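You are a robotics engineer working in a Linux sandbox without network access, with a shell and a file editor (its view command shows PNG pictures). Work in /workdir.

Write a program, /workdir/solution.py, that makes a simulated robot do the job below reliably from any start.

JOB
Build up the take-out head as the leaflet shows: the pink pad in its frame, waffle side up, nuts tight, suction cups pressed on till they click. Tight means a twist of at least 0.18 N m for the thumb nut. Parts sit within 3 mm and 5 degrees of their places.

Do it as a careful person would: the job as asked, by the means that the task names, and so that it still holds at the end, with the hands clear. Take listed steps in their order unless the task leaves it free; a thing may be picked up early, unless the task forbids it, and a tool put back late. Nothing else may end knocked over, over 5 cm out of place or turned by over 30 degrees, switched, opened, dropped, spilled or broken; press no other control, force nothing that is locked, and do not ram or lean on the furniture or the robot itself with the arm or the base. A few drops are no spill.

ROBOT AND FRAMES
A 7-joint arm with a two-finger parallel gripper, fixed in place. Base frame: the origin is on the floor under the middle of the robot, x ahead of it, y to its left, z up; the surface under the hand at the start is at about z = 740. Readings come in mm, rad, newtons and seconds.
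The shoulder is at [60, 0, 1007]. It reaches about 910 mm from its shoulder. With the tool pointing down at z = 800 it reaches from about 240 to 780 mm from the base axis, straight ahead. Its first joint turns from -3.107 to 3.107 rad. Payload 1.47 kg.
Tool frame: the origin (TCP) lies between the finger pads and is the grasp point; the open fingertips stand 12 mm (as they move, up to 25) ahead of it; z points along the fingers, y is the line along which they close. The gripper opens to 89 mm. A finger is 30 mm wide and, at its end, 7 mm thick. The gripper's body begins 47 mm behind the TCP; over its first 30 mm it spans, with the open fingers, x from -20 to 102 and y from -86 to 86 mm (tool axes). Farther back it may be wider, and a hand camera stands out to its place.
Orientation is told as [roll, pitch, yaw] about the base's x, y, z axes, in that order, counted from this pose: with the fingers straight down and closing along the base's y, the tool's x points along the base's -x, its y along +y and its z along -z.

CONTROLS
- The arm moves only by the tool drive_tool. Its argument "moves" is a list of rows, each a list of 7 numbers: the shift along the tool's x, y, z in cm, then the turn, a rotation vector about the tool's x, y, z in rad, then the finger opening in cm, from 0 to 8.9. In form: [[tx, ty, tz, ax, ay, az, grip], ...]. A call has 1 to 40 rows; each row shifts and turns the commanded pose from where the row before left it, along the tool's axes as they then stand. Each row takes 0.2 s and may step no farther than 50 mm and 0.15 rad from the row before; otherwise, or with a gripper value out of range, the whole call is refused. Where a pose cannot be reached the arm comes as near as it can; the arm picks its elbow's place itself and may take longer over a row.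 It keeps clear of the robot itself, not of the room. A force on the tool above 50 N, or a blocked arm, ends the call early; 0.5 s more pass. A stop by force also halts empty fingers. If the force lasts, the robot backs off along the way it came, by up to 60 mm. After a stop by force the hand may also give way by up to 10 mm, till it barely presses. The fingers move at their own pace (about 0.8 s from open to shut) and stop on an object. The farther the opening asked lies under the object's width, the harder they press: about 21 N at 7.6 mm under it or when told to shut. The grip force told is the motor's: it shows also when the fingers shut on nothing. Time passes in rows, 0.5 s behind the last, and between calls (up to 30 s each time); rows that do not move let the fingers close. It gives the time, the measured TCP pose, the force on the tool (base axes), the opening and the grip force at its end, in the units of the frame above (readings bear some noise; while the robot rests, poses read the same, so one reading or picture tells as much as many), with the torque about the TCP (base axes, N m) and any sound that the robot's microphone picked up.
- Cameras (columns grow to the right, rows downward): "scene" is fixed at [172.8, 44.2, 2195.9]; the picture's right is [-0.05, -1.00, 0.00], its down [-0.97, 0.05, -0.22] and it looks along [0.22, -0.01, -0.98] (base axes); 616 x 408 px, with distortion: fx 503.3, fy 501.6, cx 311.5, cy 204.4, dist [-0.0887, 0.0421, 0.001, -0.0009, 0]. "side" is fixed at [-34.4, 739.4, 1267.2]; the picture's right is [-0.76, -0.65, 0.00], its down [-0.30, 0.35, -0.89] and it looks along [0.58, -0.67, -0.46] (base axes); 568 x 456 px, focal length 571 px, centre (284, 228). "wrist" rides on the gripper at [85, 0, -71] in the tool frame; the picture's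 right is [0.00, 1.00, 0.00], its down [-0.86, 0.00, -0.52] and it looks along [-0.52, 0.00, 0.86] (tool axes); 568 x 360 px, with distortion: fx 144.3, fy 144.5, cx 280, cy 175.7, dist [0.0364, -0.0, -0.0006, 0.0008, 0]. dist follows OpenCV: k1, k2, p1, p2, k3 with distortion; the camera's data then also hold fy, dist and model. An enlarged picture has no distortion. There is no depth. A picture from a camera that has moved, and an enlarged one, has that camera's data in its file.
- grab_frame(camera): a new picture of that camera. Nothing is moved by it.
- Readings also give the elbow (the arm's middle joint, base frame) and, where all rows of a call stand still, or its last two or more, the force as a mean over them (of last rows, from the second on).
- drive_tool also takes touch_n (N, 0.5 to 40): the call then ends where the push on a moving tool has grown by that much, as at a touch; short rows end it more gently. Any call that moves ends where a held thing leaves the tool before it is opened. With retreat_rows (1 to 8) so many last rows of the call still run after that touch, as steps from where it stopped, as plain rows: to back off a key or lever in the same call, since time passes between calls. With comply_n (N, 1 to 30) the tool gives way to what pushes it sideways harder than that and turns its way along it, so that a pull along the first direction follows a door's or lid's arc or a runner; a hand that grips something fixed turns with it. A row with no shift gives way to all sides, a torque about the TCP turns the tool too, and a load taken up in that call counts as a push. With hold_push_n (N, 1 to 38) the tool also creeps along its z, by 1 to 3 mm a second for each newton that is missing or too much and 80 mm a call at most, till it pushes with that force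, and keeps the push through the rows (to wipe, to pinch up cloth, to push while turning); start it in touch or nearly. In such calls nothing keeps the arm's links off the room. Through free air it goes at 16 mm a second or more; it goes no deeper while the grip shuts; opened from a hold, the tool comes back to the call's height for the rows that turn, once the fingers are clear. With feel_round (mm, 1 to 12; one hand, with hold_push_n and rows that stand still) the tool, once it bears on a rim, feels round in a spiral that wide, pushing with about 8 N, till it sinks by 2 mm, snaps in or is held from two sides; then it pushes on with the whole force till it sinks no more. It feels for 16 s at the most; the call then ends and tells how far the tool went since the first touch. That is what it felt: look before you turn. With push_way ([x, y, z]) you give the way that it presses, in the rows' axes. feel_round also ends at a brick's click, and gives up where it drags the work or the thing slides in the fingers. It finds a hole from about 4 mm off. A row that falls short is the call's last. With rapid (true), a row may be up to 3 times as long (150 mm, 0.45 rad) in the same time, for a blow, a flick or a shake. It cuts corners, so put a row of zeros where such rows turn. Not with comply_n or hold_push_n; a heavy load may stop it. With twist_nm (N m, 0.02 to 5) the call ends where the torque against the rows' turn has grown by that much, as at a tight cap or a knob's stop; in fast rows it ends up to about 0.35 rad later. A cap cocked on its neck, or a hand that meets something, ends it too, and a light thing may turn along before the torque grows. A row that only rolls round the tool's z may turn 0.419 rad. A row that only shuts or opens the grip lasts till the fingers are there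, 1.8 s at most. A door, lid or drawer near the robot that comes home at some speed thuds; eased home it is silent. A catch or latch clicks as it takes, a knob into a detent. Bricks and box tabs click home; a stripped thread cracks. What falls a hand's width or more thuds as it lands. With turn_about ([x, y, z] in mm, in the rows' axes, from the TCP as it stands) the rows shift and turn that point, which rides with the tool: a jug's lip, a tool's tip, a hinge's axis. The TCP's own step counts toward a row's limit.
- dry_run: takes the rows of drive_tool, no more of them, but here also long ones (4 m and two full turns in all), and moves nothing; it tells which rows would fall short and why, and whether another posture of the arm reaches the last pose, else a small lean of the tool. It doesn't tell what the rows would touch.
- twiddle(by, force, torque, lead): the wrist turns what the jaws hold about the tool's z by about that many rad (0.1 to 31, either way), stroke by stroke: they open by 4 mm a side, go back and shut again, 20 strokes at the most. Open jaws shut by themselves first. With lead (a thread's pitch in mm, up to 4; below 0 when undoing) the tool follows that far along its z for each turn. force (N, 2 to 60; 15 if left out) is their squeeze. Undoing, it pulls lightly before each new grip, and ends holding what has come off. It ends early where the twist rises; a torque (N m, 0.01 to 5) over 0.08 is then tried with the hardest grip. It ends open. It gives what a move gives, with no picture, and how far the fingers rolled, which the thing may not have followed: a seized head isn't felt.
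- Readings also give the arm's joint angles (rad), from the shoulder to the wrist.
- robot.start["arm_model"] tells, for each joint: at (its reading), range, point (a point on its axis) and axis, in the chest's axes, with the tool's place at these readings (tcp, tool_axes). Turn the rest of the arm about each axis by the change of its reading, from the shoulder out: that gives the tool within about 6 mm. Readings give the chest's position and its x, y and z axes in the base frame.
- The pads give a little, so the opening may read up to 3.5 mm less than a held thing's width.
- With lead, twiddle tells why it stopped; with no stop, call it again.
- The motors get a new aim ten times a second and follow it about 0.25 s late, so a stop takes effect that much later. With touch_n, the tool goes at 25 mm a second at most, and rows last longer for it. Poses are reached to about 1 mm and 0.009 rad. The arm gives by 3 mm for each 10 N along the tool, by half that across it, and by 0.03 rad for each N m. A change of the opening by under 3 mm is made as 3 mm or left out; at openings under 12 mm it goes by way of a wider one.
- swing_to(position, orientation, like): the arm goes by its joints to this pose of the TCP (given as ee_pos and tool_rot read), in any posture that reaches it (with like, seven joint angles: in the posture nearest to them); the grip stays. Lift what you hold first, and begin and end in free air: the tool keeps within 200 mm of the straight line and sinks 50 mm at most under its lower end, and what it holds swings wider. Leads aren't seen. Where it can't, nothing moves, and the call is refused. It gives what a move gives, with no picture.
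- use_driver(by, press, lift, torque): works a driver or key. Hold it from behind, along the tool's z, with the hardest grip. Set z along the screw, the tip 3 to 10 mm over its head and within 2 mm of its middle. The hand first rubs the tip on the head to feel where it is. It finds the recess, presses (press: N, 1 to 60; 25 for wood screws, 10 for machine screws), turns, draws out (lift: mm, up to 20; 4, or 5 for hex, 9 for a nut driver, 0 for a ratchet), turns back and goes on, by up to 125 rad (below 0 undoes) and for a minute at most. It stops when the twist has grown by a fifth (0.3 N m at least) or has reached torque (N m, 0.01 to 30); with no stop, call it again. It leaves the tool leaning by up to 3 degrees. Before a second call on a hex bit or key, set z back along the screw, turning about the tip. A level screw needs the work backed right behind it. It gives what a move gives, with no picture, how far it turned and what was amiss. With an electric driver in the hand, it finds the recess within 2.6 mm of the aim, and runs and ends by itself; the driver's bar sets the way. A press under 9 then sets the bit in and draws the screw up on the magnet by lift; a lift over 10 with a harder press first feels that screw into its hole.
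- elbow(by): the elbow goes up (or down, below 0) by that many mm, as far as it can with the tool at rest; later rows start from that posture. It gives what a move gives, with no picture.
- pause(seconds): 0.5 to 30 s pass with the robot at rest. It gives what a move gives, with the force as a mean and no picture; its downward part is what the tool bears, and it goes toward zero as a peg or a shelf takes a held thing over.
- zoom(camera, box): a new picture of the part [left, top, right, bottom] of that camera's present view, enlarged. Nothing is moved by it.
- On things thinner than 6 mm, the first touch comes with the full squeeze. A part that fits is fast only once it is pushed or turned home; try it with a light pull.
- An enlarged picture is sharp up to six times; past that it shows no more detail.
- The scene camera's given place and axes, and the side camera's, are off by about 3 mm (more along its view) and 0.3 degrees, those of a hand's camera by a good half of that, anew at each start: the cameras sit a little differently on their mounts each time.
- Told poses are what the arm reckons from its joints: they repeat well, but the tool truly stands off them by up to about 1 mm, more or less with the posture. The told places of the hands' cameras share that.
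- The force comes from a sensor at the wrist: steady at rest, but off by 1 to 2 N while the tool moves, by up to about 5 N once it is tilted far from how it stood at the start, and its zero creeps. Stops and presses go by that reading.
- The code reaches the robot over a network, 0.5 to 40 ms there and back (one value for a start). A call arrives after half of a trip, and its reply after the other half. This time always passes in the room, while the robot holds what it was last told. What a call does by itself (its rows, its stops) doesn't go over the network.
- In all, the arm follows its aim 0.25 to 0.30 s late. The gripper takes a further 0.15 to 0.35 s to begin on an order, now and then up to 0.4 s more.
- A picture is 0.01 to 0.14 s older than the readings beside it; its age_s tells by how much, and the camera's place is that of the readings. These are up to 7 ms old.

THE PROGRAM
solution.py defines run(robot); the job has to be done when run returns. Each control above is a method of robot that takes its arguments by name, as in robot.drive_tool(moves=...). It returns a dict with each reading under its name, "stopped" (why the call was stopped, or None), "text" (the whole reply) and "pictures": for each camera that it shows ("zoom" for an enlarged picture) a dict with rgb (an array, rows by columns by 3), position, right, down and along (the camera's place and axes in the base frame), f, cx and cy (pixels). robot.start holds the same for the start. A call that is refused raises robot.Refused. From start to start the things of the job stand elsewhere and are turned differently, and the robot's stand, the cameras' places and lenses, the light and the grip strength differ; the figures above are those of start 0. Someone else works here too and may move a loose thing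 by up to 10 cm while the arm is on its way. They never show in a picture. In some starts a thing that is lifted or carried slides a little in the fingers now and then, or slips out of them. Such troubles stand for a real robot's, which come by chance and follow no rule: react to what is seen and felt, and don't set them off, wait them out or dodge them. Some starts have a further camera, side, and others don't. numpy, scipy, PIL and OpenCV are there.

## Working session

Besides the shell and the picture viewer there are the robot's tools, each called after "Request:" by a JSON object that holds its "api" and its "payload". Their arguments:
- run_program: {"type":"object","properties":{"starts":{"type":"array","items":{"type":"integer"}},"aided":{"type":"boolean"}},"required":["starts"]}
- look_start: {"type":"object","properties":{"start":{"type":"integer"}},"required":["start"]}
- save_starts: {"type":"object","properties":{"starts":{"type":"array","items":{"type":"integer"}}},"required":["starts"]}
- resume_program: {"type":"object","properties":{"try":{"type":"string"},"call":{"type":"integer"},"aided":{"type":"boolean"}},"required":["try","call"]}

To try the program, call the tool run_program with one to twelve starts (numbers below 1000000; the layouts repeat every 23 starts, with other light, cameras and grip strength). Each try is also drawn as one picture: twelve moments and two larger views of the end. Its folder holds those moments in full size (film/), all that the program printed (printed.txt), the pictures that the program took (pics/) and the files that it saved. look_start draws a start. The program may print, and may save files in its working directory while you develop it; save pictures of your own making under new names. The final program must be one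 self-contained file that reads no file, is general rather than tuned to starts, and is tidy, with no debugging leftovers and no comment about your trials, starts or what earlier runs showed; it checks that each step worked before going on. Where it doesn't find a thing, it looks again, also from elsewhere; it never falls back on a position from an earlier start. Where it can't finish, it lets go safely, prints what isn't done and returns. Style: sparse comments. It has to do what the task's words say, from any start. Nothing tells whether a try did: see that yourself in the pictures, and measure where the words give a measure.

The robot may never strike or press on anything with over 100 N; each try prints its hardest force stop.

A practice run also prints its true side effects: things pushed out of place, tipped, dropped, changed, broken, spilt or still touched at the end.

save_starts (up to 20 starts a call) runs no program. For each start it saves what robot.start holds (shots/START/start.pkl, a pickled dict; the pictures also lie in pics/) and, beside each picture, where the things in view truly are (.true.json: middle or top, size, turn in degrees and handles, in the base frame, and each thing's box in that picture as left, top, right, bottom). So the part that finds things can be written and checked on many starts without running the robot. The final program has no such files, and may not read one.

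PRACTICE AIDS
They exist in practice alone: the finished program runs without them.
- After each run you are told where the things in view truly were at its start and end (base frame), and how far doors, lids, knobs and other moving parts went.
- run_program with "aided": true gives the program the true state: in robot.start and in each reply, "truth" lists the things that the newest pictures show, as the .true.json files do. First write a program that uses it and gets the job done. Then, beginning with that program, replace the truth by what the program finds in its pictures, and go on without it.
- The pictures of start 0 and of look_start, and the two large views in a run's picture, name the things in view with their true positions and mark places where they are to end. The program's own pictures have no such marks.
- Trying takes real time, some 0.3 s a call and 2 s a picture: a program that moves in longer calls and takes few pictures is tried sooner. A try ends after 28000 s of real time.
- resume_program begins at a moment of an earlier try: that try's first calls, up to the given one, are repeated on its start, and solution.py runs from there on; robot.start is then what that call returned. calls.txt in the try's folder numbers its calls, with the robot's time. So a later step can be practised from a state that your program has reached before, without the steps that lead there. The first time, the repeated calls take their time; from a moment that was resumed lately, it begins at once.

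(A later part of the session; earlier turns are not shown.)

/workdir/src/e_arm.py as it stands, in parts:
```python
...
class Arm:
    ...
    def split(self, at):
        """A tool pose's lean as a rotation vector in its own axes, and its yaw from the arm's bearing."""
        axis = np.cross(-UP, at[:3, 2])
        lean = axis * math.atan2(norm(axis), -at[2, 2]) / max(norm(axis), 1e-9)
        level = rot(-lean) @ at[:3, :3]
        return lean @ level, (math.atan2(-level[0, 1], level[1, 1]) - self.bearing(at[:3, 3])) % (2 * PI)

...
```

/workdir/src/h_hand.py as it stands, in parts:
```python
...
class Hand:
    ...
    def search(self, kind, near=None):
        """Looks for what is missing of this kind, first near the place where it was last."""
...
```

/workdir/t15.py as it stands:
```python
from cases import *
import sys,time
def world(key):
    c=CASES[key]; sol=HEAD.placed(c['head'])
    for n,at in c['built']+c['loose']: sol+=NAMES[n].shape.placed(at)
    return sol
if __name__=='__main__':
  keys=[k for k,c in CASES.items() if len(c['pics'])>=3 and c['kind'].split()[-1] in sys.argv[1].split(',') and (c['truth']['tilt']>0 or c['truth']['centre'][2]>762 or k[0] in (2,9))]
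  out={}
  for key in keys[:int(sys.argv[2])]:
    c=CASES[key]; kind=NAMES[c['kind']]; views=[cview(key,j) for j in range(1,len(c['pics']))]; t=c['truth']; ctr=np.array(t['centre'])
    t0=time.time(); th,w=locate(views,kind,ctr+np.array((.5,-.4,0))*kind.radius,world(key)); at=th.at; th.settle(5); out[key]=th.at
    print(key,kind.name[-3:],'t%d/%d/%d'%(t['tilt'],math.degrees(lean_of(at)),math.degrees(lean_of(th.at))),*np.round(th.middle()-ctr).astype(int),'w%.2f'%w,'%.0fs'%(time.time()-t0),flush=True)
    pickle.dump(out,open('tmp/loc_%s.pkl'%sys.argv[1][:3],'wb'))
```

```bash
cd /workdir; cat src/h_hand.py
```

```text
# ---------------------------------------------------------------- looking for, taking and putting things

TRAVEL = 885.0     # the height at which the TCP moves about
EMPTY = 7.0        # fingers that shut this far hold nothing
WHOLE_TABLE = (200, -600), (1000, 760)


class Hand:
    def __init__(self, robot):
        self.arm = Arm(robot)
        self.eyes, self.bench = Eyes(robot, self.arm), Bench(self.arm)
        self.thing = self.way = None                    # what is held, and how
        self.planned = self.held = self.seen = None     # its pose in the tool's axes
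        self.lost, self.zero = None, np.zeros(3)

    def go(self, *goals, **options):
        self.expect(self.arm.move(*goals, **options))

    def expect(self, stop=None):
        """Raises Trouble if the held thing is gone or the arm was stopped."""
        if self.thing and stop:
            self.arm.drive([], still=5)
        if self.thing and self.arm.gap < EMPTY:
            thing, self.thing = self.thing, None
            thing.at = flat(*self.arm.at[:2, 3], TABLE)
            self.lose(thing, "slipped out of the fingers")
        if stop:
            raise Trouble(f"the arm was stopped: {stop}")

    def lose(self, thing, how):
        self.lost = thing
        raise Trouble(f"the {thing.kind.name} {how}")

    def drawn_in(self, tool, radius):
        place = tool[:3, 3]
        return shifted(tool, -heading(self.arm.bearing(place)) * max(0, self.arm.distance(place) - radius))

    def over(self, tool):
        """The pose at travel height over this one, drawn in as far as the reach asks."""
        tops = [apply(thing.at, thing.kind.corners)[:, 2].max() + 55 for thing in self.bench.loose]
        height = max([TRAVEL] + tops) + (self.thing.kind.radius if self.thing and self.thing.fallen() else 0)
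        high = shifted(tool, UP * max(0, height - tool[2, 3]))
        options = (self.drawn_in(high, self.arm.distance(high[:3, 3]) - inward) for inward in range(0, 80, 5))
        return next((option for option in options if self.arm.reaches(option)), high)

    def travel(self, goal):
        arm, ends = self.arm, [self.over(self.arm.aim), self.over(goal)]
        leaflet = [] if self.bench.leaflet is None else LEAFLET.placed(self.bench.leaflet)
        points = hand_points(round(max(arm.gap, arm.opening)))
        straighten = max(norm(arm.split(end)[0]) for end in ends) > 0.75
        for radius, upright in ((1e4, straighten), (600, straighten), (600, True), (480, True)):
            middle = [self.drawn_in(end @ pose(turn=rot(-arm.split(end)[0] * upright)), radius) for end in ends]
            goals = [ends[0], *middle, ends[1]]
            goals = [goal for goal, before in zip(goals, [arm.aim] + goals) if not np.allclose(goal, before)]
            if all(arm.reaches(tool) and clearance(apply(tool, points), leaflet) > 12 for tool in arm.route(goals)[1::2]):
                break
        self.go(*goals, step=32 if self.thing else 45)
        arm.raise_elbow()
        self.go(goal, step=25, still=2)
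        self.zero = arm.force

    def park(self):
        place = self.arm.shoulder + 330 * heading(-0.95)
        self.travel(pose((*place[:2], 1020), tool_turn(PI - 0.95)))

    # looking

    def scene_views(self):
        self.park()
        return [self.eyes.look([(x + i, y + j, TABLE) for i in (-115, 115) for j in (-210, 210)], 45, "scene")
                for x in (355, 585, 815) for y in (-340, 80, 500)]

    def overlook(self, place, half=130.0, distance=170.0, yaws=np.arange(12) * PI / 6):
        """A view of the hand camera of the table round this place, or None."""
        place = np.array([*place[:2], TABLE])
        for tilt in (0, 0.3, 0.6, 0.85):
            turns = [tool_turn(self.arm.bearing(place) + yaw, tilt) for yaw in yaws]
            tools = [pose(place - turn @ (25, 0, distance + 60 * tilt), turn) for turn in turns]
            tool = self.bench.best(tools, 30, watch=place + np.array([(0, 0, 5)]))
            if tool is not None:
                self.arm.opening = 30
                self.travel(tool)
                return self.eyes.look([place, place + 60 * UP], half)
        return None

    def sweep(self):
        """Views of the hand camera all over the table."""
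        for radius, count, way in ((400, 5, 1), (600, 7, -1), (780, 7, 1)):
            for bearing in np.linspace(-0.85, 0.95, count)[::way]:
                place = self.arm.shoulder + radius * heading(bearing)
                view = self.overlook(place, 150, 210)
                if view:
                    yield place, view

    def identify(self, kind, place):
        """Looks from three sides for a thing that lies any way up near this place, and takes note of it."""
        sides = [PI + side + np.linspace(-0.6, 0.6, 5) for side in (-1.8, 0, 1.8)]
        views = list(filter(None, (self.overlook(place, 2.1 * kind.radius, 140 + kind.radius, yaws) for yaws in sides)))
        if views:
            thing, worth = locate(views, kind, place, self.bench.solids())
            if worth > 0.6:
                thing.least_match = 0.45
                self.bench.loose.append(thing.settle(5))

    def looks(self, near):
        """Ever wider looks at the table, each as views and the two corners of what they cover."""
        view = None if near is None else self.overlook(near)
        if view:
            yield [view], near[:2] - 170, near[:2] + 170
        yield self.scene_views(), *WHOLE_TABLE
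        for place, view in self.sweep():
            yield [view], place[:2] - 190, place[:2] + 190

    def suspects(self, kind, near, plan, views, corners):
        """Places where a fallen thing of this kind may lie."""
        bench = self.bench
        if not kind.hues:
            middles = [apply(bench.head, (x, 0, 0)) for x in (-70, 70)]
            return [] if len(views) == 1 else middles if near is None else [near, *middles]
        on_head = [at for at in Plan(views, *corners, 55).blobs(kind) if (np.abs((inverse(bench.head) @ at)[:2, 3]) < (150, 80)).all()]
        known = [thing.middle()[:2] for thing in bench.loose + bench.built if thing.kind is kind]
        return [at[:3, 3] for at in plan.blobs(kind) + on_head if all(norm(at[:2, 3] - place) > 14 for place in known)]

    def search(self, kind, near=None):
        """Looks for what is missing of this kind, first near the place where it was last."""
        bench, tried = self.bench, []

        def check(kind, place):
            if bench.missing(kind) and all(other is not kind or norm(place[:2] - spot) > kind.radius / 2 for other, spot in tried):
                tried.append((kind, place[:2]))
                self.identify(kind, place)

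        for count, (views, *corners) in enumerate(self.looks(near)):
            plan = Plan(views, *corners, 14, bench.standing())
            for thing in bench.update(plan):
                bench.loose.remove(thing)
                check(thing.kind, thing.middle())
            for place in self.suspects(kind, near, plan, views, corners):
                check(kind, place)
            if not any(map(bench.missing, KINDS if count == 0 and len(views) == 1 else [kind])):
                return

    def examine(self, thing, at, spans, sigmas, margin=12.0):
        """The thing's pose near this one, as the hand camera sees it now, and how well it matches.

        Spans and sigmas count away from the camera, across its view and upward.
        """
        view = self.eyes.look(apply(at, thing.kind.corners), margin)
        scale, axes = np.r_[np.ones(5), not thing.kind.round or abs(at[2, 2]) < 0.99], rot(UP * (yaw_of(view.at) - PI / 2))
        at, match, share = fit(view, thing.kind.shape, at, spans * scale, sigmas * scale, self.bench.solids(thing), axes)
        return at, match * min(1, 3 * share)

    def sight(self, thing, way):
        """Goes to look at a loose thing; tells whether it stands where it was thought to."""
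        self.arm.opening = way.opening
        self.travel(backed(way.tools[0]))
        at, match = self.examine(thing, thing.at, (9, 9, 0, 0, 0, 0.1), (8, 8, 0.3, 0, 0, 0.1), 18)
        shift = moved(thing, at)
        if match < (thing.least_match if shift < 4 else 0.7):
            self.lose(thing, "wasn't where it had been")
        thing.at = at
        return shift < 6

    def in_hand(self, guess, spans, sigmas):
        """Where the held thing seems to be in the tool's axes, and how well it matches there."""
        kind, at = self.thing.kind, self.arm.at @ guess
        view, shape = self.eyes.look(apply(at, kind.corners)), SQUASHED_CUP if kind is CUP else kind.shape
        at, match, _ = fit(view, shape, at, spans, sigmas, axes=at[:3, :3])
        return inverse(self.arm.at) @ at, match

    def follow_slide(self):
        """Takes note of how far the held thing has slid in the fingers."""
        before, first_match = self.seen
        now, match = self.in_hand(before, (0, 0.6, 9, 0, 0, 0), (0.15, 0.6, 6, 0, 0.004, 0))
        slide = (inverse(before) @ now)[2, 3]
        if match > 0.6 * first_match and abs(slide) > 1:
            self.held = self.held @ flat(z=slide)

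    # taking

    def approach(self, thing, ways, goal=None):
        """Looks at the thing and goes down toward it in the first of the ways that will do; gives that way, or None."""
        way = self.bench.choose(thing, ways, goal)
        for _ in range(4):
            if way is None:
                return None
            stayed = self.sight(thing, way)
            first, way = way, self.bench.choose(thing, ways, goal)
            if way and stayed and way.opening == first.opening:
                change = inverse(first.tools[0]) @ way.tools[0]
                if norm(rotvec(change[:3, :3])) < 0.3 and norm(change[:3, 3]) < 12:
                    self.go(backed(way.tools[0], 32), step=20)
                    return way
        raise Trouble(f"the {thing.kind.name} doesn't stay put")

    def pick(self, thing, goal=None):
        """Takes and lifts the thing, in a hold that also suits its goal; tells whether there was one."""
        arm, bench, fallen = self.arm, self.bench, thing.fallen()
        way = self.approach(thing, turning_ways if fallen else plain_ways, goal)
        if way is None:
            return False
        tool, width, way_out = way.tools[0], way.opening - SPARE, np.zeros(3)
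        if thing.foot() < 5 and bench.headroom(thing) < 2:
            slides = bench.slides(thing, tool, width, (12, 24, 42))
            way_out = min(slides, key=lambda slide: norm(slide[0]) - 8 * min(slide[1], 6), default=[way_out])[0]
        self.go(tool, step=5, touch_n=5)
        arm.grip(0)
        if not (EMPTY if fallen else width - 8) < arm.gap < width + 4:
            raise Trouble(f"the fingers missed the {thing.kind.name}")
        # the fingers square the part and bring it to their middle
        error = inverse(arm.at) @ tool
        self.planned = inverse(tool) @ thing.at
        self.held = pose(error[:3, 3] * (1, 0, 1), rot(rotvec(error[:3, :3]) * (0, 1, 0))) @ self.planned
        bench.loose.remove(thing)
        self.thing, self.way = thing, way
        if goal is not None:
            self.seen = self.in_hand(self.held, (3, 0.8, 0, 0, 0, 0), (3, 0.6, 0, 0, 0, 0))
        if way_out.any():
            self.go(shifted(tool, 0.5 * UP), shifted(tool, way_out + 0.5 * UP), step=6)
        self.go(shifted(tool, way_out + 40 * UP), step=15)
        return True

    def drag(self, thing):
        """Draws a long part along the table to where it can be taken."""
        arm, bench = self.arm, self.bench

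        def cost(slide):
            shift, room = slide
            return max(0, arm.distance(thing.middle() + shift) - 660) + 3 * max(0, 35 - room) + 0.15 * norm(shift)

        way = self.approach(thing, bench.handles) if thing.kind in (PLATE, FRAME, ARM) and not thing.fallen() else None
        if way is None:
            raise Trouble(f"the hand can't get at the {thing.kind.name}")
        tool, slides = way.tools[0], list(bench.slides(thing, way.tools[0], way.opening, range(30, 241, 30)))
        if not slides:
            raise Trouble(f"the {thing.kind.name} is hemmed in")
        shift = min(slides, key=cost)[0]
        if thing.kind is PLATE:
            self.go(backed(tool, 6), step=5, touch_n=5)
            self.lower(tool[2, 3] - 1, 2.0)
        else:
            self.go(tool, step=5, touch_n=5)
            arm.grip(0)
        stop = arm.shift(shift * (1 + (thing.kind is not ARM) * 12 / norm(shift)), step=5, touch_n=14)
        thing.at = shifted(thing.at, shift * ((arm.at - tool)[:3, 3] @ shift / (shift @ shift) if stop else 1))
        arm.move(shifted(arm.at, -2 * shift / norm(shift) * (thing.kind is not ARM)))
        arm.grip(way.opening)
        self.go(backed(arm.aim), step=15)
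        bench.loose.remove(thing)
        self.search(thing.kind, thing.middle())

    def fetch(self, thing):
        """Brings a thing out into the open, and nearer to upright if it has fallen over."""
        if self.pick(thing):
            self.set_down()
        else:
            self.drag(thing)

    # putting

    def lower(self, height, force, least=-2.5):
        """Sinks toward this height of the TCP, giving way sideways, till the hand bears that force or something clicks.

        Gives how far over the height it stays.
        """
        arm, clicks = self.arm, self.arm.clicks
        for _ in range(30):
            load, left = arm.force - self.zero, arm.at[2, 3] - height
            if load[2] > force or left < least + 0.7 or arm.clicks > clicks:
                break
            if load[2] < 1.2 and left > 2:
                arm.shift(UP * (height + least - arm.aim[2, 3]), step=3, touch_n=3.5)
                self.expect(arm.drive([], still=2))
            else:
                self.expect(arm.shift(np.r_[0.25 * load[:2], -1.5], still=2))
        return arm.at[2, 3] - height

    def let_go(self, slack=0.0):
        """Eases off, opens the fingers and stands back; gives the thing."""
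        thing, arm = self.thing, self.arm
        arm.move(arm.at)
        self.thing, thing.at, thing.least_match = None, arm.at @ self.held, 0.75
        self.bench.loose.append(thing.settle(slack))
        arm.grip(self.way.opening)
        self.go(backed(arm.aim), step=15, still=2)
        return thing

    def set_down(self):
        """Puts the held thing on a free part of the table."""
        tool = self.bench.parking(self.thing, self.way, self.arm.at[:3, 3])
        if tool is None:
            raise Trouble(f"there is no room to put the {self.thing.kind.name} down")
        self.travel(shifted(tool, 30 * UP))
        self.lower(tool[2, 3], 2.5)
        self.let_go(30)
        self.go(self.over(self.arm.aim), step=25)

    def insert(self, goal, entry, depth, force):
        """Brings the held thing to its goal, which it enters from entry mm over it, till at most depth are left."""
        kind, tool, clicks = self.thing.kind, self.bench.placing(self.thing, goal, self.way), self.arm.clicks
        if tool is None:
            raise Trouble(f"the hand can't get at the place of the {kind.name}")
        self.travel(shifted(tool, UP * max(entry + 20, 40)))
        self.follow_slide()
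        tool = tool @ self.planned @ inverse(self.held)
        self.go(shifted(tool, UP * (entry + 4)), step=8, touch_n=5)
        offsets = [(0, 0, 0)] + [radius * heading(k * 2 * PI / n) for radius, n in ((1.3, 4), (2.6, 6)) for k in range(n)]
        for offset in offsets:
            self.go(shifted(tool, offset + UP * (self.arm.at[2, 3] - tool[2, 3])), still=2)
            left = self.lower(tool[2, 3], force)
            while left > depth and self.arm.clicks == clicks and self.rub(tool):
                left = self.lower(tool[2, 3], force)
            if left <= depth or self.arm.clicks > clicks:
                return
            self.go(shifted(self.arm.at, 4 * UP))
        self.go(shifted(self.arm.aim, UP * (entry + 10 - left)), step=6)
        raise Trouble(f"the {kind.name} doesn't go into its place")

    def rub(self, tool):
        """Circles with a light push where the held thing has caught; tells whether it sank."""
        caught = self.arm.at[2, 3]
        middle = shifted(tool, UP * (caught - tool[2, 3] - 2))
        for radius in (1.6, 2.8):
            circle = [shifted(middle, radius * heading(k * PI / 4)) for k in range(9)]
            self.expect(self.arm.drive(circle + [middle], still=1))
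            if self.arm.at[2, 3] < caught - 0.9:
                return True
        return False
```

```bash
cd /workdir; cat src/i_job.py; cat dbg.py; cat t19.py; cat cases.py
```

```text
# ---------------------------------------------------------------- the job

class Job(Hand):
    def __init__(self, robot):
        super().__init__(robot)
        self.troubles, self.troubled = (Trouble, robot.Refused), False
        self.clicks = 0     # how many clicks had been heard before the present cup

    def find_head(self, views):
        """Finds the leaflet and the head in these views; tells whether the head was there."""
        bench, low, high = self.bench, (300, -450), (900, 650)
        plan = Plan(views, low, high, DECK, bench.standing())
        fits = [fit(plan.view_of(at[:3, 3]), HEAD, at, (8, 8, 0, 0, 0, 0.05), (8, 8, 0.3, 0, 0, 0.05))
                for at in plan.outlines(HEAD, DECK, 5, True)]
        fits = [(match, at) for at, match, share in fits if match > 0.58 and share > 0.5]
        bench.head = max(fits, key=lambda pair: pair[0])[1] if fits else None
        return bool(fits)

    def find_leaflet(self, view):
        guesses = [flat(840, 150, TABLE, turn - PI / 2) for turn in (-0.25, 0, 0.25)]
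        fits = [fit(view, LEAFLET, at, (130, 420, 0, 0, 0, 0.15), (100, 100, 0.5, 0, 0, 0.2)) for at in guesses]
        at, match, share = max(fits, key=lambda result: result[1])
        self.bench.leaflet = at if match > 0.55 and share > 0.3 else None
        return self.bench.leaflet is not None

    def survey(self):
        arm, bench, eyes = self.arm, self.bench, self.eyes
        views = self.scene_views()
        if not self.find_leaflet(eyes.look([(x, y, TABLE + z) for x, z in ((650, 0), (1100, 270)) for y in (-400, 700)], 0, "scene")):
            self.travel(pose((480, 150, 1040), tool_turn(PI + 0.3, 0.9)))
            self.find_leaflet(eyes.look([(850, y, TABLE + z) for z in (0, 270) for y in (-400, 700)]))
        if not self.find_head(views) and not any(self.find_head([view]) for _, view in self.sweep()):
            raise Trouble("the head wasn't found")
        rough, shots = bench.head, []
        arm.opening = 60
        corners = apply(rough, [(x, y, z) for x in (-128, 128) for y in (-40, 40) for z in (10, 60)])
        for yaw, height, along in ((0.8, 125, 60), (2.35, 125, -60), (3.9, 125, 60), (5.5, 125, -60), (4.7, 200, 110), (1.6, 200, -110)):
            place = apply(rough, (along, 0, height))
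            self.travel(self.over(pose(place, tool_turn(arm.bearing(place) + yaw))))
            shots.append(eyes.look(corners, 8))
        bench.head = eyes.calibrate(shots, rough)
        error = np.r_[(bench.head - rough)[:2, 3], 0]
        eyes.scene = shifted(eyes.scene, error)
        for view in views:
            view.at = eyes.scene
        if bench.leaflet is not None:
            bench.leaflet = shifted(bench.leaflet, error)
        bench.update(Plan(views, *WHOLE_TABLE, 14, bench.standing()))
        for kind in KINDS:
            if bench.missing(kind):
                self.search(kind)

    def take(self, kind, goal):
        """Takes a thing of this kind in a hold that suits its goal; one that has fallen comes first."""
        def cost(thing):
            return norm(thing.middle() - goal[:3, 3]) + 500 * thing.failures - 1500 * (thing.fallen() or thing.foot() > 1)

        for _ in range(8):
            if not any(thing.kind is kind for thing in self.bench.loose):
                self.search(kind)
            thing = min((thing for thing in self.bench.loose if thing.kind is kind), key=cost, default=None)
            if thing is None:
                raise Trouble(f"no {kind.name} was found")
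            thing.failures += 1
            if not thing.fallen() and self.pick(thing, goal):
                thing.failures -= 1
                return
            self.fetch(thing)
        raise Trouble(f"no {kind.name} could be taken")

    def confirm(self, thing, goal):
        """Checks that the thing sits at its goal."""
        guess = goal @ flat(yaw=PI * round(yaw_of(inverse(goal) @ thing.at) / PI))
        at, match = self.examine(thing, guess, (2, 2, 0, 0, 0, 0.02), (1.5, 1.5, 0.5, 0.02, 0.02, 0.02))
        off = inverse(guess) @ at
        if match < 0.5 or norm(off[:3, 3]) > 2 or norm(rotvec(off[:3, :3])) > 0.04:
            self.lose(thing, "doesn't sit in its place")
        thing.at = levelled(at)
        return thing

    def already_at(self, kind, goal, above):
        """The thing that an earlier attempt left on this goal, at most so far above it; or None."""
        for thing in self.bench.loose:
            height = (thing.at - goal)[2, 3]
            if thing.kind is kind and not thing.fallen() and -3 < height < above and moved(thing, shifted(goal, height * UP)) < 2:
                return thing
        return None

    def put(self, kind, goal, entry, depth, force):
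        self.take(kind, goal)
        self.insert(goal, entry, depth, force)
        return self.let_go()

    def lay(self, kind, goal, entry):
        return self.already_at(kind, goal, 2) or self.confirm(self.put(kind, goal, entry, 1.6, 6.0), goal)

    def nut_height(self, nut, seat):
        """How far over its seat the nut stands on the stud."""
        at, match = self.examine(nut, shifted(seat, 7 * UP), (0, 1.5, 9, 0, 0, 0), (0.2, 1, 9, 0, 0, 0))
        if match < 0.5:
            self.lose(nut, "isn't on its stud")
        nut.at = at
        return at[2, 3] - seat[2, 3]

    def arc(self, nut, seat):
        """The poses of the longest clockwise stroke round the seated nut."""
        solids, bearing = self.bench.solids(nut), self.arm.bearing(seat[:3, 3])
        for tilt in (0, 0.17, 0.35, 0.52):
            runs, step = [[]], 0.13 if tilt else 0.4
            for yaw in np.arange(PI + 2.2, PI - 2.21, -step):
                tool = flat(*seat[:3, 3], bearing + yaw) @ hold_of(NUT, tilt)
                if self.arm.reaches(tool, shifted(tool, 15 * UP)) and clearance(apply(tool, hand_points(35)), solids) > 1:
                    runs[-1].append(tool)
                else:
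                    runs.append([])
            run = max(runs, key=len)
            if len(run) * step > 1.1:
                return run, step
        raise Trouble("the hand can't turn the nut")

    def screw(self, seat, entry):
        arm, nut = self.arm, self.already_at(NUT, seat, entry - 1) or self.put(NUT, seat, entry, entry - 2.5, 3.0)
        arc, step = self.arc(nut, seat)
        arm.opening = NUT.width + SPARE
        self.travel(shifted(arc[len(arc) // 2], 35 * UP))
        height = self.nut_height(nut, seat)
        self.go(shifted(arc[0], 35 * UP))
        self.go(shifted(arc[0], height * UP), step=5, touch_n=5)
        feed = PITCH * step * (len(arc) - 1) / (2 * PI)
        for stroke in range(math.ceil(2.5 * entry / feed)):
            arm.grip(0)
            push = 3.0 if height > 5 else 0.5
            stop = arm.drive([shifted(tool, (height - push) * UP) for tool in arc], twist_nm=0.13)
            arm.grip(NUT.width + SPARE)
            done = int(np.argmax([np.trace(tool[:3, :3].T @ arm.at[:3, :3]) for tool in arc]))
            self.expect(arm.drive([shifted(tool, height * UP) for tool in arc[done::-1]], still=1))
            height = self.nut_height(nut, seat) if stop or stroke % 3 == 2 else max(0, height - feed)
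            if height < 1.3 and (stop or stroke % 3 == 2 and height < 0.5) and self.tighten(seat, arc[0]):
                self.go(backed(arm.aim), step=15)
                return nut
        raise Trouble("the nut doesn't get tight")

    def tighten(self, seat, tool):
        """Turns the seated nut on till the fingers slip round it; tells whether the twist was enough."""
        arm, twists = self.arm, []
        self.go(tool)
        zero = arm.twist
        arm.grip(0)
        for angle in np.arange(6) * 0.15:
            self.expect(arm.drive([seat @ flat(yaw=-angle - 0.05 * k) @ inverse(seat) @ tool for k in (1, 2, 3)]))
            twists.append(arm.twist - zero)
        arm.grip(NUT.width + SPARE)
        self.go(tool)
        return max(twists) >= TIGHT

    def plug(self, seat):
        """Presses a cup onto its fitting: in the fingers, and with the fingertips if it hasn't clicked by then."""
        arm, cup, entry = self.arm, self.already_at(CUP, seat, 5), NIPPLE - SHOULDER
        if cup is None:
            self.clicks = arm.clicks
            cup = self.confirm(self.put(CUP, seat, entry, 4.0, 14.0), seat)
        for force in (16, 24):
            if arm.clicks > self.clicks:
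                return cup
            top = seat[:3, 3] + UP * CUP.height
            tools = (self.bench.best([poke(top, yaw, tilt) for yaw in CUP.turns], 0, cup) for tilt in TILTS)
            tool = next((tool for tool in tools if tool is not None), None)
            if tool is not None:
                arm.opening = 0
                self.travel(shifted(tool, 15 * UP))
                self.lower(tool[2, 3], force, -6)
                self.go(backed(tool), step=15)
        if arm.clicks == self.clicks:
            print("A suction cup is on its fitting, but no click was heard.")
        return cup

    def clear_arms_way(self):
        """Moves loose things away from where the arms are to go."""
        ways = [solid for side in (-1, 1) for solid in Shape().block(20, 120, 0, 60, side * OUTER).placed(self.bench.head)]
        for _ in range(8):
            near = [thing for thing in self.bench.loose
                    if thing.foot() > 1 or clearance(apply(thing.at, thing.kind.shape.points), ways) < 22]
            if near:
                self.fetch(near[0])

    def steps(self):
        bench = self.bench
        yield "find the head", self.survey
        head = bench.head
        yield "backing plate", lambda: self.lay(PLATE, head @ flat(z=DECK), INNER_TIP - DECK)
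        yield "pad", lambda: self.lay(PAD, flat(*bench.built[0].at[:2, 3], head[2, 3] + DECK + POCKET, yaw_of(head)), 5)
        top = DECK + PLATE.height
        yield "pad frame", lambda: self.lay(FRAME, head @ flat(z=top), INNER_TIP - top)
        top += FRAME.height
        for side in (-1, 1):
            yield "nut on the frame", lambda: self.screw(head @ flat(side * INNER, 0, top), INNER_TIP - top)
        yield "room for the arms", self.clear_arms_way
        for side in (-1, 1):
            yield "cup arm", lambda: self.lay(ARM, head @ flat(side * OUTER, 0, GROOVE, PI / 2), OUTER_TIP - GROOVE)
        for side in (-1, 1):
            yield "nut on an arm", lambda: self.screw(head @ flat(side * OUTER, 0, GROOVE + 14), OUTER_TIP - GROOVE - 14)
        for bar, x in itertools.product([thing for thing in bench.built if thing.kind is ARM], (-FITTING, FITTING)):
            yield "suction cup", lambda: self.plug(flat(*apply(bar.at, (x, 0, 0))[:2], head[2, 3] + GROOVE + SHOULDER))

    def clear_hand(self):
        """Gets the hand empty and clear of everything."""
        arm = self.arm
        if self.thing:
            self.expect(arm.shift(UP * max(0, TRAVEL - 20 - arm.aim[2, 3]), step=8))
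            self.set_down()
        else:
            arm.grip(max(arm.opening, arm.gap + 6))
            arm.move(backed(arm.aim, 30), step=8)
            arm.move(self.over(arm.aim), step=25)

    def find_lost(self):
        thing = self.lost
        if thing in self.bench.loose:
            self.bench.loose.remove(thing)
        self.search(thing.kind, thing.middle())
        self.lost = None

    def attempt(self, step, tries):
        """Does a step, putting things right and starting it over after any trouble; tells whether it worked."""
        for _ in range(tries):
            try:
                if self.troubled:
                    self.clear_hand()
                if self.lost:
                    self.find_lost()
                self.troubled = False
                thing = step()
            except self.troubles as trouble:
                print(f"Trouble: {trouble}.")
                self.troubled = True
            else:
                if thing:
                    self.bench.loose.remove(thing)
                    self.bench.built.append(thing)
                return True
        return False


def run(robot):
    job = Job(robot)
    for name, step in job.steps():
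        if not job.attempt(step, 12):
            print(f"Not done: {name}, and the steps after it.")
            job.lost = None
            break
    else:
        print("The take-out head is built.")
    job.attempt(job.park, 3)


import pickle as _pk, time as _tm
_LOG = open('log.txt', 'w', buffering=1)
_VIEWS = []
def _f(x):
    if isinstance(x, np.ndarray):
        if x.shape == (4, 4): return '[%.1f %.1f %.1f y%.3f l%.3f]' % (*x[:3, 3], yaw_of(x), min(lean_of(x), PI - lean_of(x)))
        return np.round(x, 2).tolist()
    if isinstance(x, (float, np.floating)): return round(float(x), 2)
    if isinstance(x, Thing): return '<%s %s>' % (x.kind.name, _f(x.at))
    if isinstance(x, Kind): return x.name
    if isinstance(x, Way): return 'Way(%s %s %s)' % (_f(x.tools[0]), x.opening, _f(x.parked))
    if isinstance(x, tuple): return '(' + ' '.join(str(_f(y)) for y in x) + ')'
    if callable(x) or isinstance(x, (list, View, Plan)): return '.'
    return x
def dlog(*a):
    print(*[_f(x) for x in a], file=_LOG)
class Spy:
    def __init__(s, robot):
        s._r = robot; s.start = robot.start; s.Refused = robot.Refused; s.n = 0; s.p = 0
    def __getattr__(s, name):
        f = getattr(s._r, name)
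        def call(**k):
            r = f(**k); s.n += 1
            if name in ('zoom', 'grab_frame'):
                dlog('  #%d' % s.n, name, k.get('camera'), 'pic', s.p); s.p += 1
            elif name != 'dry_run':
                opt = ' '.join('%s=%s' % (a, b) for a, b in k.items() if a not in ('moves', 'position', 'orientation', 'like'))
                stop = (r['stopped'] or '')
                stop = 'TOUCH' if "row's line" in stop else 'TWIST' if 'torque grew' in stop else stop[:150]
                dlog('  #%d' % s.n, name[:2], len(k.get('moves', [])), opt, 't%.0f' % r['time'], *r['ee_pos'], '|', *r['tool_rot'], 'F', *r['contact_force'], 'Mz', r['moment'][2], 'g', r['finger_gap'], r['gripper_force'], 'q3', r['joint angles'][2], stop, ('HEARD ' + str(r['heard'])) if 'heard' in r else '')
            return r
        return call
def _wrap(cls, name, pre=False):
    f = getattr(cls, name)
    def g(self, *a, **k):
        if pre: dlog(name.upper(), *a)
        try: r = f(self, *a, **k)
        except Trouble as e:
            if name in ('lay', 'screw', 'plug', 'survey', 'clear_hand', 'find_lost', 'clear_arms_way'): dlog('TROUBLE in', name, str(e))
            raise
        if not pre: dlog(name.upper(), *[x for x in a[:2] if not isinstance(x, tuple)], '->', r)
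        if name == 'calibrate': dlog('MOUNT', self.mount[:3, 3], rotvec(self.mount[:3, :3]) * 100)
        if name == 'update': dlog('LOOSE', *['%s%s(%.0f,%.0f,%.0f)' % ('*' * (t in r), t.kind.name.split()[-1], *t.at[:3, 3]) for t in self.loose])
        return r
    setattr(cls, name, g)
for _n in ('examine', 'in_hand', 'rub', 'tighten', 'lower', 'nut_height', 'find_head', 'find_leaflet', 'approach'):
    _wrap(Job, _n)
for _n in ('lay', 'screw', 'plug', 'survey', 'clear_hand', 'find_lost', 'pick', 'drag', 'fetch', 'set_down', 'insert', 'search', 'identify', 'clear_arms_way', 'confirm'):
    _wrap(Job, _n, True)
_wrap(Eyes, 'calibrate'); _wrap(Bench, 'update')
_locate = locate
def locate(views, kind, place, solids):
    t = _tm.time(); r = _locate(views, kind, place, solids); dlog('LOCATE', len(views), r[0], 'up', r[0].at[2, :3], 'worth', r[1], 'cpu', _tm.time() - t); return r
_zoom = Eyes.zoom
def _z(self, camera, low, high):
    v = _zoom(self, camera, low, high)
    _VIEWS.append(dict(at=v.at, arm=self.arm.at, gap=self.arm.gap, camera=camera)); _pk.dump(_VIEWS, open('views.pkl', 'wb'))
    return v
Eyes.zoom = _z
_run = run
def run(robot):
    _run(Spy(robot))
from t15 import *
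class R: start=pickle.load(open('shots/0/start.pkl','rb'))
arm=Arm(R)
poses={}
for f in ('nut','fra'): poses.update(pickle.load(open(f'tmp/loc_{f}.pkl','rb')))
def plan(bench,th,tag):
    out=[]; t0=time.time()
    for step in range(5):
        if not th.fallen(): break
        bench.loose.append(th); way=bench.choose(th,turning_ways); bench.loose.remove(th)
        if way is None: out.append('NO WAY'); break
        tool=bench.parking(th,way,th.middle())
        if tool is None: out.append('NO PARK'); break
        l1,l2=arm.split(way.tools[0])[0],arm.split(tool)[0]; hold=inverse(th.at)@way.tools[0]
        new=tool@inverse(way.tools[0])@th.at; th=Thing(th.kind,new); lift=th.foot(); th.settle(30)
        tip=apply(hold,(0,0,fingertip(way.opening-SPARE)))
        out.append('pick(%d,%d) put %d lift %.0f tip%s->%d'%(*np.degrees(l1[:2]),math.degrees(l2[1]),lift,np.round(tip).astype(int).tolist(),math.degrees(lean_of(th.at))))
    print(tag,'; '.join(out),'%.0fs'%(time.time()-t0),flush=True)
def bench_of(c):
    b=Bench(arm); b.head,b.leaflet=c['head'],c['leaflet']; b.loose=[Thing(NAMES[n],at) for n,at in c['loose']]; b.built=[Thing(NAMES[n],at) for n,at in c['built']]; return b
if __name__=='__main__':
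  for key,at in poses.items():
    c=CASES[key]; th=Thing(NAMES[c['kind']],at)
    if th.fallen(): plan(bench_of(c),th,'%s %s t%d r%d'%(key,th.kind.name[-3:],math.degrees(lean_of(at)),arm.distance(at[:3,3])))
from dev import *
CASES={}
for s in range(12):
    for i,c in enumerate(pickle.load(open(f'runs/016_start{s}/cases.pkl','rb'))):
        c['run']=f'runs/016_start{s}'; CASES[s,i]=c
NAMES={k.name:k for k in KINDS}
def cview(key,j): c=CASES[key]; return loadview(c['run'],c['pics'][j])
def cropped(key,j,half,size=(300,300)):
    v=cview(key,j); c=np.array(CASES[key]['truth']['centre']); p=v.project(c); r=half*v.focal/norm(c-v.at[:3,3])
    M=np.array([[size[0]/2/r,0,size[0]/2-p[0]*size[0]/2/r],[0,size[0]/2/r,size[1]/2-p[1]*size[0]/2/r]])
    im=cv2.warpAffine(gam(v.rgb),M,size,flags=cv2.INTER_CUBIC); cv2.putText(im,'%s t%d'%(key,CASES[key]['truth']['tilt']),(4,16),0,.5,(255,255,0),1,cv2.LINE_AA); return im
```

```bash
cd /workdir; export OMP_NUM_THREADS=1; cat t15.py | head -40; cat t20.py; cat dev.py | head -60; cat exp_drop.py
```

```text
from cases import *
import sys,time
def world(key):
    c=CASES[key]; sol=HEAD.placed(c['head'])
    for n,at in c['built']+c['loose']: sol+=NAMES[n].shape.placed(at)
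    return sol
if __name__=='__main__':
  keys=[k for k,c in CASES.items() if len(c['pics'])>=3 and c['kind'].split()[-1] in sys.argv[1].split(',') and (c['truth']['tilt']>0 or c['truth']['centre'][2]>762 or k[0] in (2,9))]
  out={}
  for key in keys[:int(sys.argv[2])]:
    c=CASES[key]; kind=NAMES[c['kind']]; views=[cview(key,j) for j in range(1,len(c['pics']))]; t=c['truth']; ctr=np.array(t['centre'])
    t0=time.time(); th,w=locate(views,kind,ctr+np.array((.5,-.4,0))*kind.radius,world(key)); at=th.at; th.settle(5); out[key]=th.at
    print(key,kind.name[-3:],'t%d/%d/%d'%(t['tilt'],math.degrees(lean_of(at)),math.degrees(lean_of(th.at))),*np.round(th.middle()-ctr).astype(int),'w%.2f'%w,'%.0fs'%(time.time()-t0),flush=True)
    pickle.dump(out,open('tmp/loc_%s.pkl'%sys.argv[1][:3],'wb'))
from t19 import *
key=(0,5); c=CASES[key]; b=bench_of(c); th=Thing(NUT,poses[key]); way=b.choose(th,turning_ways); tool=b.parking(th,way,th.middle())
th=Thing(NUT,tool@inverse(way.tools[0])@th.at).settle(30); print(th.at.round(2), clearance(th.middle()[None],b.solids()))
for w in list(turning_ways(th))[:40:3]:
    t=w.tools[0]; print(np.degrees(arm.split(t)[0]).round(), round(arm.split(t)[1],2), arm.reaches(t), arm.reaches(backed(t)), round(b.room(t,w.opening,b.solids()),1))
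# reach map: lean direction (0 = hand leans outward) x radius
for tilt in (-0.52,0.7,1.05):
    print('tilt',tilt)
    for r in (300,400,500,600,700,780):
        row=''
        for yaw in np.arange(24)*PI/12:
            turn=tool_turn(yaw,tilt); t=pose(np.array([60+r,0,755])-turn[:,2]*20,turn); row+='#' if arm.reaches(t,backed(t),shifted(t,40*UP)) else '.'
        print(r,row)
print(tool_turn(0,.5)[:,2])
import pickle, glob
from mont import mont
for f in sorted(glob.glob('/workdir/src/[a-y]_*.py')): exec(open(f).read())
def overlay(view, items, gamma=.55, scale=2, crop=False):
    img=((view.rgb/255.)**gamma*255).astype(np.uint8); img=cv2.resize(img,None,fx=scale,fy=scale,interpolation=cv2.INTER_CUBIC); allp=[]
    for shape,at,covers in items:
        t=Trace(view,shape,inverse(view.at)@at,covers,3); o,w=t.peaks()
        for p,oo,ww in zip(t.pixels,o,w):
            q=((p+.5)*scale-.5)*8
            cv2.circle(img,(int(q[0]),int(q[1])),8,(0,255,0) if ww>.5 and abs(oo)<1.3 else (255,0,0),-1,cv2.LINE_AA,3); allp.append(q/8)
    if crop and allp:
        a=np.array(allp); lo=np.maximum(a.min(0)-25,0).astype(int); hi=(a.max(0)+25).astype(int); img=img[lo[1]:hi[1],lo[0]:hi[0]]
    return np.ascontiguousarray(img)
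import json
from PIL import Image
def pics(run):
    return sorted(glob.glob(f'{run}/pics/*_zoom.png'),key=lambda f:int(f.split('/')[-1].split('_')[0]))
def loadpic(f):
    d=json.load(open(f[:-4]+'.json')); d['rgb']=np.array(Image.open(f).convert('RGB')); return d
def gam(rgb,g=.6): return ((rgb/255.)**g*255).astype(np.uint8)
def loadview(run,n,mount=None):
    d=pickle.load(open(f'{run}/views.pkl','rb'))[n]; p=loadpic(pics(run)[n])
    v=View(p,d['at'] if mount is None else d['arm']@mount,hand_shape(d['gap']).placed(d['arm']) if d['camera']=='wrist' else ()); v.arm=d['arm']; v.gap=d['gap']; return v
M0=pose((84.22,-1.13,-70.31),Rotation.from_matrix([[.0021,-.8551,-.5184],[1,.0033,-.0014],[.0029,-.5184,.8551]]).as_matrix())
def show(run,ns,cols=3,size=(426,270),out='/workdir/tmp/a.png'):
    ims=[cv2.resize(gam(loadview(run,n).rgb) if not isinstance(n,np.ndarray) else n,size,interpolation=cv2.INTER_AREA) for n in ns]
    for i,n in zip(ims,ns):
        if not isinstance(n,np.ndarray): cv2.putText(i,str(n),(4,16),0,.55,(255,255,0),1,cv2.LINE_AA)
    mont(ims,out,cols)

import random
def views_of(self, place, half, top):
    arm, bench, views, used = self.arm, self.bench, [], []
    place, solids = np.array([*place[:2], TABLE + 20]), bench.solids()
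    for side in (-1.9, 0, 1.9):
        ways = sorted(itertools.product(np.arange(-5, 6) * 0.38, (0, 0.3, 0.6, 0.85)), key=lambda way: abs(way[0] - side) + 2 * way[1])
        for yaw, tilt in ways:
            turn = tool_turn(arm.bearing(place) + PI + yaw, tilt)
            tool = pose(place - turn @ (15, 0, 135 + 50 * tilt), turn)
            if all(abs(yaw - other) > 0.5 for other in used) and bench.room(tool, 30, solids) > 8:
                used.append(yaw); arm.opening = 30
                self.travel(tool)
                views.append(self.eyes.look([place - 20 * UP, place + top * UP], half))
                break
    return views
def run(robot):
    spy = Spy(robot); job = Job(spy); job.troubled = False
    seed = int(abs(robot.start['pictures']['scene']['position'][0]) * 1000); rnd = random.Random(seed)
    truth = {}
    zoom = robot.zoom
    cases = []
    steps = job.steps()
    job.work(*next(steps))
    key = round(job.bench.head[1, 3] / 50) + round(sum(t.at[0, 3] for t in job.bench.loose) / 37)
    stage = (0, 1, 2, 2, 3, 3)[key % 6]
    print('stage', stage)
    for k in range(stage): job.work(*next(steps))
    head = job.bench.head
    order = {0: [PLATE, ARM, FRAME, PAD, ARM], 1: [PAD, FRAME, ARM, ARM], 2: [FRAME, ARM, ARM], 3: [ARM, ARM]}[stage] + [NUT, CUP, NUT, CUP, NUT, CUP]
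    done = []
    for n, kind in enumerate(order):
        try:
            things = [t for t in job.bench.loose if t.kind is kind and t not in done]
            goal = {ARM: head @ flat(rnd.choice((-1, 1)) * OUTER, 0, GROOVE, PI / 2), NUT: head @ flat(rnd.choice((-53, 53, 108)), 0, 60),
                    CUP: head @ flat(rnd.choice((-1, 1)) * OUTER, rnd.choice((-48, 48)), 60)}.get(kind, head @ flat(z=DECK))
            thing = next((t for t in things if job.pick(t)), None)
            if thing is None: continue
            onhead = n == 0 or (kind is ARM and stage == 3) or (kind.round and rnd.random() < .5)
            if onhead: spot = goal @ flat(rnd.uniform(-25, 25), rnd.uniform(-25, 25), 0, rnd.uniform(-.4, .4))
            else: spot = flat(*job.bench.free_spot(thing, job.arm.at[:3, 3]), rnd.uniform(-3, 3))
            tools = [spot @ flat(yaw=t) @ job.hold() for t in kind.turns]
            tool = job.over(min(tools, key=lambda t: abs(job.arm.split(t)[1] - PI)))
            if not onhead and not kind.round: tool = tool @ pose(turn=rot((rnd.uniform(-.5, .5), rnd.uniform(-.2, .2), 0)))
            job.travel(shifted(tool, (-30, 0, 10)))
            job.thing = None; job.arm.opening = kind.width + 25
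            job.arm.shift(np.array([45., 0, 0]), step=12)
            job.arm.drive([], still=8)
            job.park()
            r = spy.grab_frame(camera='scene'); spy.p -= 1
            tr = [t for t in r['truth'] if kind.name in t['name']]
            known = [t.middle() for t in job.bench.loose + job.bench.built if t.kind is kind]
            t = max(tr, key=lambda t: min([norm(np.array(t['centre']) - m) for m in known] + [999]))
            c = np.array(t['centre']); p0 = spy.p
            dlog('CASE', kind, str(t))
            job.eyes.look([c + (i, j, 0) for i in (-115, 115) for j in (-210, 210)], 45, 'scene')
            vs = views_of(job, c + (rnd.uniform(-6, 6), rnd.uniform(-6, 6), 0), kind.length / 2 + 20, 50)
            cases.append(dict(kind=kind.name, truth=t, pics=list(range(p0, spy.p)), head=head, leaflet=job.bench.leaflet, mount=job.eyes.mount,
                              loose=[(x.kind.name, x.at) for x in job.bench.loose], built=[(x.kind.name, x.at) for x in job.bench.built]))
            _pk.dump(cases, open('cases.pkl', 'wb'))
            thing.at = flat(c[0], c[1], c[2] - kind.height / 2, math.radians(t['yaw']) + PI / 2 * (kind is ARM)); job.bench.loose.append(thing); done.append(thing)
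        except Exception as e:
            dlog('EXC', repr(e)); job.thing = None
            job.arm.grip(70); job.arm.shift(UP * 60)
    job.park()
```

```bash
cd /workdir; for s in 1 2 3 4 5 6 7 8 9 10 11 23; do python - <<EOF
import re
L=open('runs/015_start$s/log.txt').read().split('\n')
out=[];gf=[]
for i,l in enumerate(L):
    if l.startswith('TIGHTEN'):
        m=[(float(re.search(r'Mz (\S+)',x).group(1)),float(re.search(r' g \S+ (\S+)',x).group(1))) for x in L[i-10:i] if 'Mz' in x]
        out.append('%s%.2f'%('' if 'True' in l else '!',max(a for a,b in m[2:8])-m[0][0])); gf.append(max(b for a,b in m))
print($s,'grip',max(gf) if gf else None,*out)
EOF
done; grep -n "TIGHTEN" runs/015_start1/log.txt | head -3; grep -B14 -m1 "TIGHTEN" runs/015_start1/log.txt
```

```text
1 grip 28.6 0.26 0.28 0.28 0.25
2 grip 28.4 0.24 0.24 0.29 0.21
3 grip 26.3 0.23 0.23 0.21 0.21
4 grip 28.6 0.32 0.25 0.34 0.27
5 grip 29.0 !0.04 0.39 0.28 !0.02 0.37 0.33
6 grip 28.7 0.30 !0.02 0.19 !0.02 0.27 0.25
7 grip 21.5 !0.04 !0.14 0.20 0.19 !0.17 0.19 !0.17 0.24
8 grip 28.5 0.23 0.26 0.34 0.25
9 grip 28.8 0.31 0.34 !0.03 0.32 0.31
10 grip None
11 grip 28.5 !0.02 0.30 0.33 0.33 0.31
23 grip 28.5 0.29 0.31 0.37 0.32
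319:TIGHTEN [619.7 -34.2 798.1 y1.568 l0.000] [619.7 -34.2 834.4 y2.139 l0.000] -> True
498:TIGHTEN [620.0 71.8 798.1 y1.568 l0.000] [620.0 71.8 834.4 y2.328 l0.000] -> True
672:TIGHTEN [619.6 -89.2 782.2 y1.568 l0.000] [619.6 -89.2 818.5 y2.042 l0.000] -> True
  #246 dr 6  t376 619.5 -34.0 834.2 | -0.0 -0.0 -1.0 F -0.3 -0.6 0.2 Mz 0.0 g 35.1 0.1 q3 0.19  
  #247 zoom wrist pic 36
EXAMINE <thumb nut [619.9 -34.2 798.7 y1.568 l0.000]> [619.7 -34.2 805.1 y1.568 l0.000] -> ([619.9 -34.2 798.4 y1.568 l0.000] 0.81)
NUT_HEIGHT <thumb nut [619.9 -34.2 798.4 y1.568 l0.000]> [619.7 -34.2 798.1 y1.568 l0.000] -> 0.35
  #248 dr 1  t377 619.6 -33.9 834.2 | -0.0 -0.0 -1.0 F -0.2 -0.4 0.0 Mz 0.0 g 35.1 0.0 q3 0.19  
  #249 dr 2  t379 619.8 -34.0 834.2 | 0.0 0.0 -1.0 F 0.6 -0.3 0.2 Mz 0.11 g 25.6 27.7 q3 0.19  
  #250 dr 3  t380 619.8 -34.0 834.2 | 0.0 0.0 -1.15 F 1.4 0.7 0.1 Mz 0.14 g 26.0 27.7 q3 0.17  
  #251 dr 3  t381 619.9 -34.5 834.1 | 0.0 0.0 -1.3 F -0.1 -0.2 0.3 Mz 0.03 g 25.6 27.5 q3 0.14  
  #252 dr 3  t382 619.9 -34.3 834.3 | 0.0 -0.0 -1.44 F -0.5 -0.4 0.0 Mz 0.26 g 25.2 27.9 q3 0.12  
  #253 dr 3  t383 619.8 -34.2 834.2 | 0.0 -0.0 -1.6 F -0.2 -0.4 0.1 Mz 0.19 g 26.0 27.4 q3 0.09  
  #254 dr 3  t385 619.9 -34.0 834.4 | -0.0 -0.0 -1.75 F -1.3 0.2 0.1 Mz 0.07 g 26.0 28.2 q3 0.07  
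  #255 dr 3  t386 619.3 -35.0 834.7 | -0.0 -0.0 -1.9 F -0.7 -0.6 0.1 Mz 0.04 g 25.2 28.3 q3 0.04  
  #256 dr 2  t388 619.2 -34.8 835.0 | -0.0 -0.0 -1.9 F -0.3 -0.2 0.0 Mz 0.01 g 34.4 0.0 q3 0.04  
  #257 dr 7  t390 619.2 -33.6 835.1 | 0.0 0.0 -1.0 F -0.2 -0.2 0.3 Mz 0.0 g 34.4 0.1 q3 0.21  
TIGHTEN [619.7 -34.2 798.1 y1.568 l0.000] [619.7 -34.2 834.4 y2.139 l0.000] -> True
```

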